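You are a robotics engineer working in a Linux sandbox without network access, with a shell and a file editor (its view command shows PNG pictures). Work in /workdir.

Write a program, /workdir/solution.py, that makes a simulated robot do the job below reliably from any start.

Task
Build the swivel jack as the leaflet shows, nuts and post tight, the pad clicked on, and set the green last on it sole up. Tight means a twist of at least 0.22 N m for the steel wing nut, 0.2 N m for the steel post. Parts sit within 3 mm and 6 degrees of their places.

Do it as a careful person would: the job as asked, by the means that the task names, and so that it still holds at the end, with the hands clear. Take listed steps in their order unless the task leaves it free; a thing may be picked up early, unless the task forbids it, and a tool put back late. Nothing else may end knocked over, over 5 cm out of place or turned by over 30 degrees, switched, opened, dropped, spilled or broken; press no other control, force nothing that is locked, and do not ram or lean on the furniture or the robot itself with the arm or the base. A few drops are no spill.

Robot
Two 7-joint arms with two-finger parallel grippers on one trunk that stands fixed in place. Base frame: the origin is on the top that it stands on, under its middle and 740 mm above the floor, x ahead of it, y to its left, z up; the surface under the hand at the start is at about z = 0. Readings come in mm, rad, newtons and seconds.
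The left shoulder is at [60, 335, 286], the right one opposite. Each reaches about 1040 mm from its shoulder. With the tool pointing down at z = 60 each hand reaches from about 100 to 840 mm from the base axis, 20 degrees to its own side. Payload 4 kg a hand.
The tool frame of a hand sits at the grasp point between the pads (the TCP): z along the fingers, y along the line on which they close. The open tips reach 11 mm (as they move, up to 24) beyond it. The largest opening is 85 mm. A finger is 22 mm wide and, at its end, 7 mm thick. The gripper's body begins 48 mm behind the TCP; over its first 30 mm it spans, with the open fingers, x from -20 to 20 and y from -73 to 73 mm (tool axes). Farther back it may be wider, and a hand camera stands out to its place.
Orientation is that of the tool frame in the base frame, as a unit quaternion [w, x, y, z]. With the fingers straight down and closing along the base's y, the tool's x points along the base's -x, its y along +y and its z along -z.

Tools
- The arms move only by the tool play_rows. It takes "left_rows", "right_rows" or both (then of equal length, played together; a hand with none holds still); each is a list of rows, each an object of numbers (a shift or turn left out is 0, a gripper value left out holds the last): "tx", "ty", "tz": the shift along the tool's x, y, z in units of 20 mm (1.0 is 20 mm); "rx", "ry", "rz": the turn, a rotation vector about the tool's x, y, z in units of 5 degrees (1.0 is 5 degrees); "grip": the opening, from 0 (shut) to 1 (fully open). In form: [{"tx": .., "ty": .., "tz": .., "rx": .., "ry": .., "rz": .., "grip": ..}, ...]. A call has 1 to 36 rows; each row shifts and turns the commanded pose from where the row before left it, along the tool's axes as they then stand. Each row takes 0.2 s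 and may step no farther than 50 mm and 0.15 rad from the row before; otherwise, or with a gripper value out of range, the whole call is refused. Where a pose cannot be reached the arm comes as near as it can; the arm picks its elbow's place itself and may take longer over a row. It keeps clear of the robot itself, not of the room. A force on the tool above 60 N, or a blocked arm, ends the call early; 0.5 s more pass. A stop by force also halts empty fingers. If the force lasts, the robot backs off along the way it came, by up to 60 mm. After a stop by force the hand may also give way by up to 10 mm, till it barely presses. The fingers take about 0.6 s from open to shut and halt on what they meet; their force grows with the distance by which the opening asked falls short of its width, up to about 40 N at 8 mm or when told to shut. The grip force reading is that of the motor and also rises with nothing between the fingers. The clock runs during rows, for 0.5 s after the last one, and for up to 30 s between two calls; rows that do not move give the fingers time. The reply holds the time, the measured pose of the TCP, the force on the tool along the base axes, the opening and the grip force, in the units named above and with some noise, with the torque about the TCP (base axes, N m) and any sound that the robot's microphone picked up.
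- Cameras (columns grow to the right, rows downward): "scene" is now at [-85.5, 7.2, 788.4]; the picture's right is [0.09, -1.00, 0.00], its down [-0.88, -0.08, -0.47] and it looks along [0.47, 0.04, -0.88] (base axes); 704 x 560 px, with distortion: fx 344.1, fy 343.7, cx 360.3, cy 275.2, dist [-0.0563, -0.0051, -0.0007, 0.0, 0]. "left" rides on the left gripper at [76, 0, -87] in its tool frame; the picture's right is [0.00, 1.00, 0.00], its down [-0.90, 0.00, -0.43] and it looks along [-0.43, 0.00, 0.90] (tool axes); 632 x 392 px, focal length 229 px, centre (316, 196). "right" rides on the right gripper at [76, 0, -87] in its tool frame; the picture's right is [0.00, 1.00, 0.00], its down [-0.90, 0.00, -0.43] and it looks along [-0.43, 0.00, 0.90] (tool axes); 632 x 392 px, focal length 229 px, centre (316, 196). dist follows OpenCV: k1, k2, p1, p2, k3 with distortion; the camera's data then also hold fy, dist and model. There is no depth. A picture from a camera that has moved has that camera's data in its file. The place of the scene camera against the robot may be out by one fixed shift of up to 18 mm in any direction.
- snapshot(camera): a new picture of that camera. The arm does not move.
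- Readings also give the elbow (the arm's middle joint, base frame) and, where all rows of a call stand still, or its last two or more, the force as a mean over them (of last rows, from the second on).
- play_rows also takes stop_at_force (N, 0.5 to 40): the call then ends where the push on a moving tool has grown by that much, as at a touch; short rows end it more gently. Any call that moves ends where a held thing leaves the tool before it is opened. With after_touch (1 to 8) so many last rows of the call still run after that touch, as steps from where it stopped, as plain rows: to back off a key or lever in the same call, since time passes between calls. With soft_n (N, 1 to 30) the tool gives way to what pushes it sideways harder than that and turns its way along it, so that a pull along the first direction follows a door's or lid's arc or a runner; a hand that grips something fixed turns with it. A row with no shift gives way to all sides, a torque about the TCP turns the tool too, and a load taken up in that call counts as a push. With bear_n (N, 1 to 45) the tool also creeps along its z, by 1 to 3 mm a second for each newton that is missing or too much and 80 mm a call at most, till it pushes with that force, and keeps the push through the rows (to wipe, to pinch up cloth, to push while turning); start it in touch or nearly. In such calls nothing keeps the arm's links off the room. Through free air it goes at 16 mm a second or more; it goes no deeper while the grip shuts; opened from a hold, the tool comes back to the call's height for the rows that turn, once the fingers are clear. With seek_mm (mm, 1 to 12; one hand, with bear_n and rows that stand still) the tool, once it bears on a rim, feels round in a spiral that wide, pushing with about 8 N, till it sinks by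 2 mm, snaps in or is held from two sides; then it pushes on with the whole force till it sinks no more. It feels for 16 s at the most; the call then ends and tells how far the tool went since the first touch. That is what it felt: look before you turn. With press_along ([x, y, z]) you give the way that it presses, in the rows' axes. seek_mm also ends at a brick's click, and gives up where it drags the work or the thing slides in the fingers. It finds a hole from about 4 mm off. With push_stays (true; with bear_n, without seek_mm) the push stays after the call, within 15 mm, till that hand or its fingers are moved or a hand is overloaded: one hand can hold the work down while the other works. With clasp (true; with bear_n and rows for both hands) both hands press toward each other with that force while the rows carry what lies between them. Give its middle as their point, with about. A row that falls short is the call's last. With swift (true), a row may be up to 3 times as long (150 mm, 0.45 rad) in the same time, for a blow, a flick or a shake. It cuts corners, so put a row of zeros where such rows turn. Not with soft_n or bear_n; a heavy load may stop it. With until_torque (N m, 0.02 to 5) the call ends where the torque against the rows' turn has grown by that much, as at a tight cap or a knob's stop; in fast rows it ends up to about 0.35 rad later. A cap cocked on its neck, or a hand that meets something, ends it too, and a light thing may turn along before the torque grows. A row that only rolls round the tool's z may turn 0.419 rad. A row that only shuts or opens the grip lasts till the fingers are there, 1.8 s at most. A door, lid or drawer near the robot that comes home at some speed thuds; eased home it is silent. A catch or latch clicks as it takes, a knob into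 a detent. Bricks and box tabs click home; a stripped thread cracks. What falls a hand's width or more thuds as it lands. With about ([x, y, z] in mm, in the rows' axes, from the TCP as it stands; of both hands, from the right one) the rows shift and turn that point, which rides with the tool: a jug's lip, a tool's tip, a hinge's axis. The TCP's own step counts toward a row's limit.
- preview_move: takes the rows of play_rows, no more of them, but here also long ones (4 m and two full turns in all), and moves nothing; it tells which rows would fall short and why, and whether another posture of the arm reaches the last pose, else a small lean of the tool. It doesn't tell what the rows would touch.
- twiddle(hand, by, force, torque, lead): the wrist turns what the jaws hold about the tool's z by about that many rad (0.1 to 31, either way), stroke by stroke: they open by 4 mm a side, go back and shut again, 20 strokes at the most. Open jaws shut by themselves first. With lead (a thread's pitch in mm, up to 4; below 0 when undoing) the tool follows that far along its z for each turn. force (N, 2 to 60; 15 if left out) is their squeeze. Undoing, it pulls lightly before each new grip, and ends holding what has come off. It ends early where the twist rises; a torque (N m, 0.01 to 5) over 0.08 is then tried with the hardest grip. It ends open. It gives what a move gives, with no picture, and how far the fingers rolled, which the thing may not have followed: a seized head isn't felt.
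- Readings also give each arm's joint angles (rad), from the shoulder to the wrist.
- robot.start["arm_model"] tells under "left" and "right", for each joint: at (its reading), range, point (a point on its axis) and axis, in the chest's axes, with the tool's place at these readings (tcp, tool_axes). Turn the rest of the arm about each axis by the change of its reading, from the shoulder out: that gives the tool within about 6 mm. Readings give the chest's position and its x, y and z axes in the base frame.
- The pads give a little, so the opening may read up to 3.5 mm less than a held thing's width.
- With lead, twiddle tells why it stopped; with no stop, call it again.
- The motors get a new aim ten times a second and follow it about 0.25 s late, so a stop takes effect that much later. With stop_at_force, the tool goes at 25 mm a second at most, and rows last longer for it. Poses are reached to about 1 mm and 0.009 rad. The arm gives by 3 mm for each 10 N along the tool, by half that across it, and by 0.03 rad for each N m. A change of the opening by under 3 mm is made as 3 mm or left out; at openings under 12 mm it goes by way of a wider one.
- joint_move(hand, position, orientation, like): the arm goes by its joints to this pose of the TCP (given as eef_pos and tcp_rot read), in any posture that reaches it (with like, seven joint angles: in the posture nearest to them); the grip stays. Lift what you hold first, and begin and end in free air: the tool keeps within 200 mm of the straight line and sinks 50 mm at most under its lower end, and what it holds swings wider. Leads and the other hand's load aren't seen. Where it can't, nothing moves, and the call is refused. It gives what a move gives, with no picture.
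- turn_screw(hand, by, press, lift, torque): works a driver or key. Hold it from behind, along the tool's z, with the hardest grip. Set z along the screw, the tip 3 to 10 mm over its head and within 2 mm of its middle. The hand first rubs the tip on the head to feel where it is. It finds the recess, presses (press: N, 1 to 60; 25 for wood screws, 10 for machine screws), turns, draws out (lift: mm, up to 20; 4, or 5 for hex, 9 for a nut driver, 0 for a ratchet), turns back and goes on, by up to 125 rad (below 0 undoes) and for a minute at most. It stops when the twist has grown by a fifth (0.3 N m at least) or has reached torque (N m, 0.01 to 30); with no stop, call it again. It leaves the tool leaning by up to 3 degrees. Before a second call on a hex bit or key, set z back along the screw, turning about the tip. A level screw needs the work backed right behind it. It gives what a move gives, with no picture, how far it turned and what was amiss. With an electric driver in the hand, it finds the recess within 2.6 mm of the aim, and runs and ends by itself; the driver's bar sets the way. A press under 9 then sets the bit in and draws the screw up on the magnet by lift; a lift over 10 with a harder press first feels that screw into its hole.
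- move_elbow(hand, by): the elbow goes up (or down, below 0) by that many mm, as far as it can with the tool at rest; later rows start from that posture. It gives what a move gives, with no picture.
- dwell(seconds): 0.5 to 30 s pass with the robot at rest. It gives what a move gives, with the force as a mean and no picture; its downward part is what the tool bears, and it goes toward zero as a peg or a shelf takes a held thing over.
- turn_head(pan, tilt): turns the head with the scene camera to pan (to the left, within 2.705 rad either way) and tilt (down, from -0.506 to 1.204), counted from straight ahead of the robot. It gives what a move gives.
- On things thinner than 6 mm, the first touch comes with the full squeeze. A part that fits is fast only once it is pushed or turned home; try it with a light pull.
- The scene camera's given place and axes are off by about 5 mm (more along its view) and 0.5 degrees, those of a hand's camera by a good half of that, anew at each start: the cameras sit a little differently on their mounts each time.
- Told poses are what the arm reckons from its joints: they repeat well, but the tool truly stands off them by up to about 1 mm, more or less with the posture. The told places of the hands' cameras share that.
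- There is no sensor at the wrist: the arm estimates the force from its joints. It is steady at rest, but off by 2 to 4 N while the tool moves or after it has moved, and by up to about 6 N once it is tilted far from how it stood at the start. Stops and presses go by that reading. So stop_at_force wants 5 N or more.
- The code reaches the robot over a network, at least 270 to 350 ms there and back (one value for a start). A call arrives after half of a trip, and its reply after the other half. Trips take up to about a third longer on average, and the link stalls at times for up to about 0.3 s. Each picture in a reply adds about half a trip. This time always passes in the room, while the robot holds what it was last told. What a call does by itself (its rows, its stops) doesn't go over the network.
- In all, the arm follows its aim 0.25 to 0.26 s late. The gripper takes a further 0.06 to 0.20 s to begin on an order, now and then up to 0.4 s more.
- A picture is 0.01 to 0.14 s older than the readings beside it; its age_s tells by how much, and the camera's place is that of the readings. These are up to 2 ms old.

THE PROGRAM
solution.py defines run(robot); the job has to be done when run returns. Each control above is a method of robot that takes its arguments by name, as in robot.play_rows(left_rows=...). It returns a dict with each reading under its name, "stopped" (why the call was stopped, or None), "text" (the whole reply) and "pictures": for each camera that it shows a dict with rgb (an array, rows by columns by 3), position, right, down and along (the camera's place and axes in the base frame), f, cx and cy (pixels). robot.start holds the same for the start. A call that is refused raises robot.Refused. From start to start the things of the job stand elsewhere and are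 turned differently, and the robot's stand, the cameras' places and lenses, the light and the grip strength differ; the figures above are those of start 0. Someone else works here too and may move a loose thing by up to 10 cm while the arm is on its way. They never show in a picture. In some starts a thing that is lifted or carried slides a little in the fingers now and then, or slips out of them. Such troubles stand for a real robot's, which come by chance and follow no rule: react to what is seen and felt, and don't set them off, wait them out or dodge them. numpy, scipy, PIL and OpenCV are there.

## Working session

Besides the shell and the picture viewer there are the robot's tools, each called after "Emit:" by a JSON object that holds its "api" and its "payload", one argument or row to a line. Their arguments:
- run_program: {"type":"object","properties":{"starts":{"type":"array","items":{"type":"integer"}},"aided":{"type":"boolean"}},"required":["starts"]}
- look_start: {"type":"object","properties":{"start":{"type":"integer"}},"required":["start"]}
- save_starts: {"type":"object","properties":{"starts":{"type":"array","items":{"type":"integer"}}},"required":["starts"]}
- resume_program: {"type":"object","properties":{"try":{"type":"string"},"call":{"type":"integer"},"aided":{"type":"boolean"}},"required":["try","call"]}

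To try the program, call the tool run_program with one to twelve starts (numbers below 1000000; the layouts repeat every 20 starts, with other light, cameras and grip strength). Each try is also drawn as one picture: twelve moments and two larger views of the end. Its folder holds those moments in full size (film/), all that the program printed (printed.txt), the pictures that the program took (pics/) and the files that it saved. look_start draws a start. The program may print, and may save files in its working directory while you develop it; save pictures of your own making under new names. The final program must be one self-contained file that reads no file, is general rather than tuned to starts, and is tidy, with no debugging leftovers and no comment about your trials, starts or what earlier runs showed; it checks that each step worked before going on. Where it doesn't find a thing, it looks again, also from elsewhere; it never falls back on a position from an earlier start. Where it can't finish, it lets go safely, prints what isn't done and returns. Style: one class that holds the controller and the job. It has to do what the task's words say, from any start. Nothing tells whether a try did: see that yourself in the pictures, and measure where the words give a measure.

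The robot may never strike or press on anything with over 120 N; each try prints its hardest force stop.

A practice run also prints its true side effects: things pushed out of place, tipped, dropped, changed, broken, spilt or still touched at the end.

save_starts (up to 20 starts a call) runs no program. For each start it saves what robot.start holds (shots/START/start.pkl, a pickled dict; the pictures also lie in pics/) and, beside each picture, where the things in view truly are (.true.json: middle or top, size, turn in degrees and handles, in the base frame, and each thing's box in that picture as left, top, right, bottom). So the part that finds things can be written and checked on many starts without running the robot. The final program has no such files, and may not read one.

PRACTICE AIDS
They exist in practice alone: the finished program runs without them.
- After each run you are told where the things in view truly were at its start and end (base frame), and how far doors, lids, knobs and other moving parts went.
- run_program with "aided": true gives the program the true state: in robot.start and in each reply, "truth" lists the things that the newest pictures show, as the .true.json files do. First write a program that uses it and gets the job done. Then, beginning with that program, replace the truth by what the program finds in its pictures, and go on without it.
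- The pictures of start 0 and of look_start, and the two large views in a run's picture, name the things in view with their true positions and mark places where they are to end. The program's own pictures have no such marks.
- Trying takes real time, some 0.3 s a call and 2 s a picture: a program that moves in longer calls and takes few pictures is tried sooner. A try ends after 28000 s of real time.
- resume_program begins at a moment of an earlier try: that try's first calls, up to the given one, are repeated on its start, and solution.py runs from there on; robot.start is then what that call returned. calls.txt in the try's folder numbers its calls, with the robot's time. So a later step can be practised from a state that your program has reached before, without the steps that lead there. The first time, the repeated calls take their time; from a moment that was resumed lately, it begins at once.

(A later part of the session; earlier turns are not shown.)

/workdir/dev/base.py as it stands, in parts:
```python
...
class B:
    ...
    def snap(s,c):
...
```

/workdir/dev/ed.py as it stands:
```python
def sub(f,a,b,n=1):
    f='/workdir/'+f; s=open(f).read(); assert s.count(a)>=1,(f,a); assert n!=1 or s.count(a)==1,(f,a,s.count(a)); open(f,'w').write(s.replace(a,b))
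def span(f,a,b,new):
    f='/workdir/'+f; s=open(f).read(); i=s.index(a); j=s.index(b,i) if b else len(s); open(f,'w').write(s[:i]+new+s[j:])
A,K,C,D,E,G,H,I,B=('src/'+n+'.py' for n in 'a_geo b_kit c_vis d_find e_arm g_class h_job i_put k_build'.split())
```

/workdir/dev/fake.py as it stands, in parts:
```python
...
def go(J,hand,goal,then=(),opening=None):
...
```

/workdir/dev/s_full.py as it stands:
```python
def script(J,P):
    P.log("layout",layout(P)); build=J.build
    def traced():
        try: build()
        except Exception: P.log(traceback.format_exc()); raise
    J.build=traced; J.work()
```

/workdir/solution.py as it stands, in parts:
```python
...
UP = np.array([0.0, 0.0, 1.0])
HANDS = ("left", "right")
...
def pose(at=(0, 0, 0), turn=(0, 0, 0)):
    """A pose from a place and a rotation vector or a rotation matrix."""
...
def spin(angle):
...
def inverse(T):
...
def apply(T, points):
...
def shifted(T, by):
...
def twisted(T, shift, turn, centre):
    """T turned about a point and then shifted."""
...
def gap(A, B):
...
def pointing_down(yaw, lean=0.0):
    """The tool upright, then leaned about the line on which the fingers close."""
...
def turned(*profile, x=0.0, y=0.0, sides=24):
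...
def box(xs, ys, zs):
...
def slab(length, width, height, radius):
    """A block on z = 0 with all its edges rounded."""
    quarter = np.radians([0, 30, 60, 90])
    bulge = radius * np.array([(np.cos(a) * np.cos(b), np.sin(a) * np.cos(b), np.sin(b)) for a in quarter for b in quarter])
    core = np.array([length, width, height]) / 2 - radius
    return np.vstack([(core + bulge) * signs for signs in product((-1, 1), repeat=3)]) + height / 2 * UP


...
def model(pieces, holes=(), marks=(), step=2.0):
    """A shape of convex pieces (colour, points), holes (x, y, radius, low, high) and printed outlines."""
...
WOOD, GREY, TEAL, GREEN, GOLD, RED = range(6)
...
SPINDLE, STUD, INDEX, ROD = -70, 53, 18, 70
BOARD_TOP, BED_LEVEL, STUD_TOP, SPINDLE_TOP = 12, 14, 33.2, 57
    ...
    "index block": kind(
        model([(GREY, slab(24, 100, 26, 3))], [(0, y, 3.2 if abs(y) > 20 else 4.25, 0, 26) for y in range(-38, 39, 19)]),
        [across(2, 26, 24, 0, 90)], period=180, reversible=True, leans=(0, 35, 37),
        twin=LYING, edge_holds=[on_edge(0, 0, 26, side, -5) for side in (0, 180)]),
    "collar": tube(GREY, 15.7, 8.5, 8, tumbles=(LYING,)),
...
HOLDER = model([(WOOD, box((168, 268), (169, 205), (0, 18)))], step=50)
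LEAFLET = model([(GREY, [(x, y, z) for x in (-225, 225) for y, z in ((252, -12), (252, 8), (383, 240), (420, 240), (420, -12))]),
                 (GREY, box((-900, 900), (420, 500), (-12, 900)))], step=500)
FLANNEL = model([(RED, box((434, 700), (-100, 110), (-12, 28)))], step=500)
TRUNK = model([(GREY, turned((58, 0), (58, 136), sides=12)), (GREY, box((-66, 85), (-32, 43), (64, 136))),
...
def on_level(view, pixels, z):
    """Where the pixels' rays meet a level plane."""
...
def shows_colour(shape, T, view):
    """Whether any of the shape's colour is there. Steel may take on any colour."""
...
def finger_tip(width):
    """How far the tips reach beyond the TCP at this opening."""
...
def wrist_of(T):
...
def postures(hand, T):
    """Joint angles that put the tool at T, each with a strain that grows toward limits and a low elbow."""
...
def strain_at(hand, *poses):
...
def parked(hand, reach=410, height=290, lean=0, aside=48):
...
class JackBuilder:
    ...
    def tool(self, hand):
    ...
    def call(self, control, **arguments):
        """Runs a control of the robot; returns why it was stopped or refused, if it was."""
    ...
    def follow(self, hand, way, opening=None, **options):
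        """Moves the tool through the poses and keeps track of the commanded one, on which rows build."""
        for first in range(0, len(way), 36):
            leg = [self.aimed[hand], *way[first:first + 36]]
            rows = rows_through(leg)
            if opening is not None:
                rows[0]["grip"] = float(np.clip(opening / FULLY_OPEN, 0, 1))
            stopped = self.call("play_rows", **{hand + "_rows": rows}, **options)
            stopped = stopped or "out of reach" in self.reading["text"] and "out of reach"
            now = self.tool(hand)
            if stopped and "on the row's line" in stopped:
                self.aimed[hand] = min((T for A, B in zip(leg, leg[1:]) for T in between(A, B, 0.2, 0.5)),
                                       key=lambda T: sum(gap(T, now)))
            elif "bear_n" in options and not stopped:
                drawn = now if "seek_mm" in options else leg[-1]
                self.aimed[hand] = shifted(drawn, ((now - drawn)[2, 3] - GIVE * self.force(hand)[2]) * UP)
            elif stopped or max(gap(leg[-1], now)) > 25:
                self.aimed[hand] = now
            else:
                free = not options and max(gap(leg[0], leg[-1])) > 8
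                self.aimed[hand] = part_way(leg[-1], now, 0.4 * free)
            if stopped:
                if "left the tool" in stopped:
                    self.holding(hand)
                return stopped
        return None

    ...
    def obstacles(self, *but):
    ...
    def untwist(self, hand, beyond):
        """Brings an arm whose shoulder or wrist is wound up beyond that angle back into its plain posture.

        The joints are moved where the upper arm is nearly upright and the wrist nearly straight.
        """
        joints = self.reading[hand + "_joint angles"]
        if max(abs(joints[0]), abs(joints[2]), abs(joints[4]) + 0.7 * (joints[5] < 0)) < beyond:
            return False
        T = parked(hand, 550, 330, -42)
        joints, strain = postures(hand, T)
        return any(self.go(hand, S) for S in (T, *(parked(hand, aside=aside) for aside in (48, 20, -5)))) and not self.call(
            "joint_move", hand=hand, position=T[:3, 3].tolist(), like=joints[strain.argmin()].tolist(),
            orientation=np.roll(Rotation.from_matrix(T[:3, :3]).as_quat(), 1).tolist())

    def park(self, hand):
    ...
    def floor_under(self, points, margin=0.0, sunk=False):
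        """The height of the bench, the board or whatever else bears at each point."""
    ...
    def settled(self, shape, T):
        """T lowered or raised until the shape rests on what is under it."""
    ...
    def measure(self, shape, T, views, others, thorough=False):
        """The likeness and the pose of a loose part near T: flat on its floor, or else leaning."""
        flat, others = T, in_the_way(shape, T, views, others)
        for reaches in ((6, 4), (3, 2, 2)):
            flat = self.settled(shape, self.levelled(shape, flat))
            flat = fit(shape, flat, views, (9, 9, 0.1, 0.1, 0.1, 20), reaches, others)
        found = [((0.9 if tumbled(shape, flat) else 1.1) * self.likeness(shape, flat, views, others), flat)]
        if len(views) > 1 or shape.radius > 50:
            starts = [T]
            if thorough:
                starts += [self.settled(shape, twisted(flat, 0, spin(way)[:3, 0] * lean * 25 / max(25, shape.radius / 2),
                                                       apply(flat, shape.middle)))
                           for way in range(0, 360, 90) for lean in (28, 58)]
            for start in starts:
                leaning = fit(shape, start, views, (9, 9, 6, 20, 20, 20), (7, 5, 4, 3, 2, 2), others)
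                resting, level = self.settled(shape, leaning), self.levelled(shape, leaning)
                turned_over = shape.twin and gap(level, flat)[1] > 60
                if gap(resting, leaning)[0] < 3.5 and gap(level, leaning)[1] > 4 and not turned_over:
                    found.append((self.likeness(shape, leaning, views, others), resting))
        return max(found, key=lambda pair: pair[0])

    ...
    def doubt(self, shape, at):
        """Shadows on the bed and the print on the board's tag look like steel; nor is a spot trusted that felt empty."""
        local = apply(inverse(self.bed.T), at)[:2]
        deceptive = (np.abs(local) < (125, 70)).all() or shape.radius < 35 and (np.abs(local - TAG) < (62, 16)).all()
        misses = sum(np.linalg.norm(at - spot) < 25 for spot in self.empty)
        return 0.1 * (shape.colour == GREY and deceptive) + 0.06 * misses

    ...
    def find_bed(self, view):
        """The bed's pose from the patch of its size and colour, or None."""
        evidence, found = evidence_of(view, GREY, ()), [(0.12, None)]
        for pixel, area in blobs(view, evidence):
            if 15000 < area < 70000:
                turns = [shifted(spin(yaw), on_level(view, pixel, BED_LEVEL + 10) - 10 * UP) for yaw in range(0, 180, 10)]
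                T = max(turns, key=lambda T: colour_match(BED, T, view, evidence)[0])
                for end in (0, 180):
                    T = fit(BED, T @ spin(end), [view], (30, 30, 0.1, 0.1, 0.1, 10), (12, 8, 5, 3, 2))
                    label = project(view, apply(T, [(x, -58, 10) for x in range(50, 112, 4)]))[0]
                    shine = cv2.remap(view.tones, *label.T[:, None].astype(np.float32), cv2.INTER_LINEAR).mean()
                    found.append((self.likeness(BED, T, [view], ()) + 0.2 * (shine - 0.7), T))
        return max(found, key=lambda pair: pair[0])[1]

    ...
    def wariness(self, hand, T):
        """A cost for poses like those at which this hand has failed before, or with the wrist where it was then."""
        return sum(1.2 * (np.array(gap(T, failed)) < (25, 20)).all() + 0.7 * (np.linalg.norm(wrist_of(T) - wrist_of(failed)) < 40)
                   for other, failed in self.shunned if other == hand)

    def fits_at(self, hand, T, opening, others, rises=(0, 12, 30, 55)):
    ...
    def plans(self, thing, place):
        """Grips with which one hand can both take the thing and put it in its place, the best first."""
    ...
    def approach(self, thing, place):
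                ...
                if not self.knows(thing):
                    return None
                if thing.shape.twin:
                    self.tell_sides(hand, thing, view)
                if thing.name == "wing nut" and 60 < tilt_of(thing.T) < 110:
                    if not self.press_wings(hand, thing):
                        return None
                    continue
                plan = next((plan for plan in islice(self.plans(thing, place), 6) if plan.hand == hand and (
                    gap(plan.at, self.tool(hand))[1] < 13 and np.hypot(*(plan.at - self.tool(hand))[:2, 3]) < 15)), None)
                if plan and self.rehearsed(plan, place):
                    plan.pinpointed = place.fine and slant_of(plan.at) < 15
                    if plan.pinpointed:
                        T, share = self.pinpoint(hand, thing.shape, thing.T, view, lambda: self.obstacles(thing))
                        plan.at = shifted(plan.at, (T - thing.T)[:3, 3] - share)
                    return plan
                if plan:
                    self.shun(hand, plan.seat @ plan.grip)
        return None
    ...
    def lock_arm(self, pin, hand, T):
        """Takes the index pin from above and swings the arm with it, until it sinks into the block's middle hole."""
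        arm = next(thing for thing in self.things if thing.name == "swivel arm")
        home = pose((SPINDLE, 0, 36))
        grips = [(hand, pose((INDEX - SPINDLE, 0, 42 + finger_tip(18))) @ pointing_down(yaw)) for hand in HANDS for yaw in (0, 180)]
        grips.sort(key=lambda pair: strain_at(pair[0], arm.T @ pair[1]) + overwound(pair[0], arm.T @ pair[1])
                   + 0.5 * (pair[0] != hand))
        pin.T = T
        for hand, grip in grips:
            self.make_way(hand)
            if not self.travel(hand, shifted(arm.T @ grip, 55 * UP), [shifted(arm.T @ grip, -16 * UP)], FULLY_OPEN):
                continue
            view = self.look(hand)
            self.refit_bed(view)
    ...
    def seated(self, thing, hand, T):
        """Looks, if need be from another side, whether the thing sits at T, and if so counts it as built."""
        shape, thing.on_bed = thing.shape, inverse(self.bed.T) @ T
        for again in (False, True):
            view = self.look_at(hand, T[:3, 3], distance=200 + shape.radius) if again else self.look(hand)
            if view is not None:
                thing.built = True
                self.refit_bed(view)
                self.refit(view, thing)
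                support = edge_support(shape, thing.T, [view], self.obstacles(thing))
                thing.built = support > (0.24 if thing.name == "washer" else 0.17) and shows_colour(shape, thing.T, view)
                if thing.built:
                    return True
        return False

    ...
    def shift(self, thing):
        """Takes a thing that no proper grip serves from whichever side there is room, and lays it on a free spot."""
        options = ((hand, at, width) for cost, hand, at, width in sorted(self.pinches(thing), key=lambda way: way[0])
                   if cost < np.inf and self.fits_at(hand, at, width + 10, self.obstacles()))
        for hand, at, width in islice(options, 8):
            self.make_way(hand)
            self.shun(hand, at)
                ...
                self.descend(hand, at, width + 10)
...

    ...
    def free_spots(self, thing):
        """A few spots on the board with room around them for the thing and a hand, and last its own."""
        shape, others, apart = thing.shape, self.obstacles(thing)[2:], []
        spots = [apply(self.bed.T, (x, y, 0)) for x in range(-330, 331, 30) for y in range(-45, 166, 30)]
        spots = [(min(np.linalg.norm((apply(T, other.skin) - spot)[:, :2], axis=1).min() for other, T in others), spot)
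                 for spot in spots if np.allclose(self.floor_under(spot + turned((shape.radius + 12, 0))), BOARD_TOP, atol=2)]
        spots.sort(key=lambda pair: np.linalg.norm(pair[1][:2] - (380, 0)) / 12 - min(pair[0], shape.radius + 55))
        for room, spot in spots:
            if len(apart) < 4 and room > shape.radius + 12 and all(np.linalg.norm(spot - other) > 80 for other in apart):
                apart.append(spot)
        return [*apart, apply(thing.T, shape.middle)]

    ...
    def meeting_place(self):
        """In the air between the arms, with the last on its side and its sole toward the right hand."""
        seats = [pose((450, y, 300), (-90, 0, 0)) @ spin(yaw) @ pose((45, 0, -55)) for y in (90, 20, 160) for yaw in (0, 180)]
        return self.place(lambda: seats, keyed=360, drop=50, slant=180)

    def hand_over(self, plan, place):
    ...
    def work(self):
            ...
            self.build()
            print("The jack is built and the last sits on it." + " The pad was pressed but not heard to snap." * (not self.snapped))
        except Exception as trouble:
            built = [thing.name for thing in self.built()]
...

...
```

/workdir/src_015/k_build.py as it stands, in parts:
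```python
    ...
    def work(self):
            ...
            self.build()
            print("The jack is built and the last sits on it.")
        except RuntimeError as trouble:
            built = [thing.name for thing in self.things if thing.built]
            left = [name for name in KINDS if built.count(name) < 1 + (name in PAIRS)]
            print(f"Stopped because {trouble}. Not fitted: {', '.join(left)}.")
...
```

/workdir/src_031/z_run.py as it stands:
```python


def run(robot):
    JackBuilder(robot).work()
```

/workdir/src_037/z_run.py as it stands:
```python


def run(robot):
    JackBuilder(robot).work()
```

```bash
cd /workdir && python3 - <<'E'
exec(open('/workdir/dev/ed.py').read())
sub(A,'''    bulge = radius * np.array([(np.cos(a) * np.cos(b), np.sin(a) * np.cos(b), np.sin(b)) for a in quarter for b in quarter])
''','''    bulge = radius * np.array([(np.cos(a) * np.cos(b), np.sin(a) * np.cos(b), np.sin(b))
                               for a, b in product(quarter, quarter)])
''')
sub(K,'''        model([(GREY, slab(24, 100, 26, 3))], [(0, y, 3.2 if abs(y) > 20 else 4.25, 0, 26) for y in range(-38, 39, 19)]),
''','''        model([(GREY, slab(24, 100, 26, 3))],
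              [(0, y, 3.2 if abs(y) > 20 else 4.25, 0, 26) for y in range(-38, 39, 19)]),
''')
sub(K,'''LEAFLET = model([(GREY, [(x, y, z) for x in (-225, 225) for y, z in ((252, -12), (252, 8), (383, 240), (420, 240), (420, -12))]),
                 (GREY, box((-900, 900), (420, 500), (-12, 900)))], step=500)
''','''EASEL = (252, -12), (252, 8), (383, 240), (420, 240), (420, -12)
LEAFLET = model([(GREY, [(x, y, z) for x in (-225, 225) for y, z in EASEL]),
                 (GREY, box((-900, 900), (420, 500), (-12, 900)))], step=500)
''')
sub(G,'''        joints, strain = postures(hand, T)
        return any(self.go(hand, S) for S in (T, *(parked(hand, aside=aside) for aside in (48, 20, -5)))) and not self.call(
            "joint_move", hand=hand, position=T[:3, 3].tolist(), like=joints[strain.argmin()].tolist(),
            orientation=np.roll(Rotation.from_matrix(T[:3, :3]).as_quat(), 1).tolist())
''','''        if not any(self.go(hand, S) for S in (T, *(parked(hand, aside=aside) for aside in (48, 20, -5)))):
            return False
        joints, strain = postures(hand, T)
        return not self.call("joint_move", hand=hand, position=T[:3, 3].tolist(), like=joints[strain.argmin()].tolist(),
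                             orientation=np.roll(Rotation.from_matrix(T[:3, :3]).as_quat(), 1).tolist())
''')
sub(G,'''                starts += [self.settled(shape, twisted(flat, 0, spin(way)[:3, 0] * lean * 25 / max(25, shape.radius / 2),
                                                       apply(flat, shape.middle)))
                           for way in range(0, 360, 90) for lean in (28, 58)]
''','''                middle, leans = apply(flat, shape.middle), np.array([28, 58]) * min(1, 50 / shape.radius)
                starts += [self.settled(shape, twisted(flat, 0, spin(way)[:3, 0] * lean, middle))
                           for way in range(0, 360, 90) for lean in leans]
''')
sub(G,'''        """Shadows on the bed and the print on the board's tag look like steel; nor is a spot trusted that felt empty."""
''','''        """Shadows on the bed and the print on the board's tag look like steel; a spot that felt empty is suspect."""
''')
sub(G,'''                turns = [shifted(spin(yaw), on_level(view, pixel, BED_LEVEL + 10) - 10 * UP) for yaw in range(0, 180, 10)]
''','''                middle = on_level(view, pixel, BED_LEVEL + 10) - 10 * UP
                turns = [shifted(spin(yaw), middle) for yaw in range(0, 180, 10)]
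''')
sub(H,'''        return sum(1.2 * (np.array(gap(T, failed)) < (25, 20)).all() + 0.7 * (np.linalg.norm(wrist_of(T) - wrist_of(failed)) < 40)
''','''        return sum(1.2 * (np.array(gap(T, failed)) < (25, 20)).all()
                   + 0.7 * (np.linalg.norm(wrist_of(T) - wrist_of(failed)) < 40)
''')
sub(H,'''                plan = next((plan for plan in islice(self.plans(thing, place), 6) if plan.hand == hand and (
                    gap(plan.at, self.tool(hand))[1] < 13 and np.hypot(*(plan.at - self.tool(hand))[:2, 3]) < 15)), None)
''','''                now = self.tool(hand)
                plan = next((plan for plan in islice(self.plans(thing, place), 6) if plan.hand == hand
                             and gap(plan.at, now)[1] < 13 and np.hypot(*(plan.at - now)[:2, 3]) < 15), None)
''')
sub(I,'''        home = pose((SPINDLE, 0, 36))
        grips = [(hand, pose((INDEX - SPINDLE, 0, 42 + finger_tip(18))) @ pointing_down(yaw)) for hand in HANDS for yaw in (0, 180)]
''','''        home, knob = pose((SPINDLE, 0, 36)), pose((INDEX - SPINDLE, 0, 42 + finger_tip(18)))
        grips = [(either, knob @ pointing_down(yaw)) for either in HANDS for yaw in (0, 180)]
''')
sub(I,'''                thing.built = support > (0.24 if thing.name == "washer" else 0.17) and shows_colour(shape, thing.T, view)
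''','''                thing.built = support > least and shows_colour(shape, thing.T, view)
''')
sub(I,'''        shape, thing.on_bed = thing.shape, inverse(self.bed.T) @ T
''','''        shape, thing.on_bed, least = thing.shape, inverse(self.bed.T) @ T, 0.24 if thing.name == "washer" else 0.17
''')
sub(I,'''        """Takes a thing that no proper grip serves from whichever side there is room, and lays it on a free spot."""''','''        """Takes a thing that no proper grip serves from whichever side has room, and lays it on a free spot."""''')
sub(I,'''        spots = [(min(np.linalg.norm((apply(T, other.skin) - spot)[:, :2], axis=1).min() for other, T in others), spot)
                 for spot in spots if np.allclose(self.floor_under(spot + turned((shape.radius + 12, 0))), BOARD_TOP, atol=2)]
        spots.sort(key=lambda pair: np.linalg.norm(pair[1][:2] - (380, 0)) / 12 - min(pair[0], shape.radius + 55))
        for room, spot in spots:
            if len(apart) < 4 and room > shape.radius + 12 and all(np.linalg.norm(spot - other) > 80 for other in apart):
''','''        spots = [(min(np.linalg.norm((apply(T, other.skin) - spot)[:, :2], axis=1).min() for other, T in others), spot)
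                 for spot in spots if np.allclose(self.floor_under(spot + turned((needed, 0))), BOARD_TOP, atol=2)]
        spots.sort(key=lambda pair: np.linalg.norm(pair[1][:2] - (380, 0)) / 12 - min(pair[0], shape.radius + 55))
        for room, spot in spots:
            if len(apart) < 4 and room > needed and all(np.linalg.norm(spot - other) > 80 for other in apart):
''')
sub(I,'''        shape, others, apart = thing.shape, self.obstacles(thing)[2:], []
''','''        shape, others, apart, needed = thing.shape, self.obstacles(thing)[2:], [], thing.shape.radius + 12
''')
sub(B,'''        seats = [pose((450, y, 300), (-90, 0, 0)) @ spin(yaw) @ pose((45, 0, -55)) for y in (90, 20, 160) for yaw in (0, 180)]
''','''        seats = [pose((450, y, 300), (-90, 0, 0)) @ spin(yaw) @ pose((45, 0, -55))
                 for y in (90, 20, 160) for yaw in (0, 180)]
''')
sub(B,'''            print("The jack is built and the last sits on it." + " The pad was pressed but not heard to snap." * (not self.snapped))
''','''            print("The jack is built and the last sits on it.")
            if not self.snapped:
                print("The pad was pressed down, but not heard to click.")
''')
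E
awk 'length>120{print FILENAME":"FNR": "length": "$0}' src/*.py; python3 dev/mk.py final; python3 -m pyflakes solution.py 2>&1 | head; python3 dev/mk.py dev/s_full.py; time timeout 550 python3 dev/fake.py /workdir/states/state_1.pkl 1 | tail -5
```

```text
src/i_put.py:516: 121:                     yield cost + strain_at(hand, at, shifted(at, 60 * UP)) + 2 * self.wariness(hand, at), hand, at, width
python3.13: No module named pyflakes
layout 1
missing ['brass pin']
adding brass pin
The jack is built and the last sits on it.
The pad was pressed down, but not heard to click.
real	0m33.556s
user	0m33.006s
sys	0m0.504s
```

```bash
cd /workdir && python3 - <<'E'
exec(open('/workdir/dev/ed.py').read())
sub(I,'''                    yield cost + strain_at(hand, at, shifted(at, 60 * UP)) + 2 * self.wariness(hand, at), hand, at, width
''','''                    cost += strain_at(hand, at, shifted(at, 60 * UP)) + 2 * self.wariness(hand, at)
                    yield cost, hand, at, width
''')
E
python3 dev/mk.py final; python3 - <<'E'
import ast,re
s=open('/workdir/solution.py').read(); t=ast.parse(s)
names=[n.name for n in ast.walk(t) if isinstance(n,ast.FunctionDef)]
for n in t.body:
    if isinstance(n,ast.Assign):
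        names+= [x.id for tg in n.targets for x in ast.walk(tg) if isinstance(x,ast.Name)]
for n in names:
    if len(re.findall(r'\b'+n+r'\b',s))<2: print('unused',n)
E
cat dev/harness.py
```

```text
unused __init__

# ---- dev harness
import pickle, time, traceback, sys
np.set_printoptions(suppress=True, precision=1, linewidth=220)
def rv(T): return np.r_[T[:3,3],np.degrees(Rotation.from_matrix(T[:3,:3]).as_rotvec())]
class Proxy:
    def __init__(s, robot, base=0):
        s.r=robot; s.pics=0; s.h='left'; s.start=robot.start; s.Refused=robot.Refused; s.n=base; s.rec=[s.strip(robot.start)]; s.f=open('log.txt','w'); s.t=robot.start.get('time_s',0); s.cpu=time.process_time()
    def strip(s,o): return {k:({c:{a:b for a,b in p.items() if a!='rgb'} for c,p in v.items()} if k=='pictures' else v) for k,v in o.items()}
    def log(s,*a): print(*a,file=s.f,flush=True)
    def __getattr__(s,name):
        def f(**kw):
            cpu=time.process_time()-s.cpu
            try: o=getattr(s.r,name)(**kw)
            except s.Refused as e: s.n+=1; s.log('REFUSED',name,e); s.rec.append(str(e)); raise
            s.rec.append(s.strip(o)); s.cpu=time.process_time()
            s.n+=1; s.rec[-1]['kw']=kw; s.rec[-1]['name']=name
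            h=s.h=kw.get('hand') or ('left' if 'left_rows' in kw else 'right' if 'right_rows' in kw else s.h); opt={k:(len(v) if k.endswith('rows') else v) for k,v in kw.items() if k not in('position','orientation','like','press_along')}
            if h+'_eef_pos' in o:
                s.t=o['time_s']; extra=[l for l in o['text'].split('\n') if not l.startswith(('left_','right_','left joints','right joints','time_s','chest','head','truth'))]
                s.log(f"#{s.n} t{s.t:.0f} c{cpu:.0f} {name if name!='play_rows' else ''} {' '.join(f'{k}={v}' for k,v in opt.items())} p{o[h+'_eef_pos']} F{o[h+'_wrist_force']} M{o[h+'_moment']} w{o[h+'_gripper_width']} g{o[h+'_grasp_force']} q{np.round(o[h+'_joint angles'],1).tolist()}",' '.join(extra).replace("the force on the tool changed by as much as was asked; the commanded pose now lies on the row's line, as far along as the tool got","FORCE")[:330])
            elif name=='snapshot': s.pics+=1; s.log(f'#{s.n} c{cpu:.0f} pic{s.pics}')
            elif 'every row is in' not in o['text']: s.log(f"#{s.n} c{cpu:.1f} {name} {opt}", o['text'][:200].replace('\n',' ') if name!='snapshot' and 'every row is in' not in o['text'] else '')
            return o
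        return f
def state_of(J):
    def th(t): return {k:v for k,v in vars(t).items() if k not in('shape','views')}
    return dict(mount=J.mount,wood=J.wood,home=J.fixtures[-1][1],things=[th(t) for t in J.things])
def restore(J,st):
    J.mount,J.wood=st['mount'],st['wood']; J.set_out(shifted(st['home'],2*UP)); J.things=[Record(**t,shape=KINDS.get(t['name'],BED),views=[]) for t in st['things']]; J.bed=J.things[0]
    if J.bed.T[2,3]<13:
        J.move_bed(shifted(J.bed.T,2*UP)); J.mount={k:m@pose((0,0,-2*(k in HANDS))) for k,m in J.mount.items()}
    for t in J.things:
        t.score=getattr(t,'score',1.0)
        if t.hand: J.held[t.hand]=t
def brief(x):
    if isinstance(x,np.ndarray) and x.shape==(4,4): return str(rv(x))
    if isinstance(x,Record):
        if hasattr(x,'name') and hasattr(x,'T'): return f"<{x.name} {rv(x.T)} s{getattr(x,'score',0):.2f}>"
        if hasattr(x,'grip'): return f"<plan {x.hand} c{x.cost:.1f} at{rv(x.at)[:3]} lean{tilt_of(x.grip@pose(turn=(0,180,0))):.0f} slant{tilt_of(x.at@pose(turn=(0,180,0))):.0f} open{x.opening}>"
        return '.'
    if isinstance(x,(float,np.floating)): return f'{x:.2f}'
    if isinstance(x,(list,tuple)): return '['+' '.join(map(brief,x[:4]))+']'
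    return str(x)[:40]
def instrument(J,P):
    def wrap(name):
        g=getattr(J,name)
        def f(*a,**k):
            before={id(t):(t.T,getattr(t,'in_hand',None)) for t in J.things}; bed=J.bed.T if J.bed else None
            ob=getattr(a[1],'on_bed',None) if name=='refit' else None
            if name=='regard': t=J.held[a[0]]; o,os_=t.in_hand,t.seems
            washeld=name=='put_down' and J.held[a[0]]
            r=g(*a,**k); extra=''
            if name=='regard':
                sup,S=J.seeming(a[0],t.seems,a[1],(3,2,2)); mid=t.shape.middle
                P.log(f"    regard {t.name} {'SLID' if t.in_hand is not o else 'still'} {apply(S,mid)-apply(os_,mid)} turn {(os_[:3,:3]@turn_between(os_,S))[1]:.1f} sup {sup:.2f}"); return r
            if name=='note_held':
                t=a[1]; P.log(f"    held {t.name} w{t.width} in_hand {apply(t.in_hand,t.shape.middle)} seems {apply(t.seems,t.shape.middle)-apply(t.in_hand,t.shape.middle)} turn {(t.in_hand[:3,:3]@turn_between(t.in_hand,t.seems))[1]:.1f}"); return r
            if name in('untwist','unroll') and not r: return r
            if name=='tell_sides' and a[1].T is before[id(a[1])][0]: return r
            if name=='put_down' and not washeld: return r
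            if name=='refit_bed': P.log(f"    refit_bed {(J.bed.T-bed)[:3,3]} yaw{yaw_between(bed,J.bed.T):.2f} sup{edge_support(BED,J.bed.T,[a[0]],J.obstacles(J.bed)+J.carried()):.2f} {r}"); return r
            if name=='pinpoint': P.log(f"    pinpoint moved {(r[0]-a[2])[:3,3]} share(tool) {J.tool(a[0])[:3,:3].T@r[1]} sup{edge_support(a[1],r[0],[a[3]],a[4]()):.2f}"); return r
            if name=='lower': P.log(f"    lower h={J.height_over(a[0],a[1]):.1f} of {a[2]} off(tool) {(J.tool(a[0])[:3,:3].T@(J.tool(a[0])-a[1])[:3,3])[:2]}"); return r
            if name=='refit':
                if a[1] is not J.bed: P.log(f"    refit {a[1].name} {(a[1].T-J.bed.T@ob)[:3,3]} sup{edge_support(a[1].shape,a[1].T,[a[0]],J.in_front_of(a[1])):.2f}")
                return r
            if name=='sight_last':
                t=J.held[a[0]]; T=J.tool(a[0])@t.in_hand; tr=[x for x in J.reading.get('truth',[]) if x['name']=='green last']
                P.log(f"    sight_last {r} moved hole {apply(t.in_hand,(LAST_HOLE,0,109))-apply(before[id(t)][1],(LAST_HOLE,0,109))} turn {turn_between(before[id(t)][1],t.in_hand)} centre {apply(T,t.shape.middle)} yaw {heading(T[:3,0]):.1f} tilt {tilt_of(T):.1f} pin {a[1].on.T[:3,3]}",[(x['centre'],x['yaw'],x['tilt']) for x in tr]); return r
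            if name=='seated': extra=''
            if name=='confirm': extra=f"by {a[0].T[:3,3]-before[id(a[0])][0][:3,3]}"
            if name=='spot': extra=' '.join(brief(t) for t in J.things if id(t) not in before)
            if name!='spot' or extra: P.log('   ',name,' '.join(map(brief,a)) if name not in('refit','spot') else '','->',brief(r),extra)
            if name in STEPS: pickle.dump(state_of(J),open(f'state_{P.n}.pkl','wb')); P.log('=====',name,brief(a[0]) if a else '',f'done at call {P.n} t {P.t}')
            return r
        setattr(J,name,f)
    for name in TRACED+STEPS:
        if hasattr(J,name): wrap(name)
LAYOUTS={0: [441, 410], 1: [469, 516], 2: [459, 377], 3: [502, 475], 4: [409, 427], 5: [406, 499], 6: [518, 468], 7: [424, 480], 8: [453, 507], 9: [456, 440], 10: [441, 604], 11: [475, 531], 12: [459, 377], 13: [478, 417], 14: [417, 403], 15: [460, 497], 16: [478, 383], 17: [559, 498], 18: [459, 377], 19: [377, 428]}
def layout(P): return min(LAYOUTS,key=lambda n:sum(np.abs(np.array(LAYOUTS[n])-x['centre'][:2]).sum() for x in P.start.get('truth',[]) if x['name']=='green last'))
STEPS=['survey','fit_part','set_last']
TRACED=['spot','confirm','approach','take','regard','refit','lower','slide_in','seated','untwist','hand_over','screw_on','click_on','start_in','lock_arm','shift','press_wings','unroll','note_held','put_down','set_down','holds_fast','tighten','shun','refit_bed','pinpoint','twist','find_bed_again','perch','rescue','sight_last','ease_on','tell_sides','line_up','press_hub','take_stock']
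def run(robot):
    P=Proxy(robot,RESUME[0] if RESUME else 0); J=JackBuilder(P); instrument(J,P)
    try:
        if RESUME: restore(J,pickle.loads(RESUME[1]))
        script(J,P)
    except Exception:
        P.log(traceback.format_exc()); print(traceback.format_exc()[-300:])
    finally:
        pickle.dump(state_of(J),open(f'state_{P.n}.pkl','wb')); pickle.dump(P.rec,open('replies.pkl','wb')); P.log('end',P.n,'cpu',time.process_time())
```

```bash
cd /workdir && python3 dev/mk.py dev/s_full.py && rm -rf src_037 && cp -r src src_038
```

```text
(no output)
```

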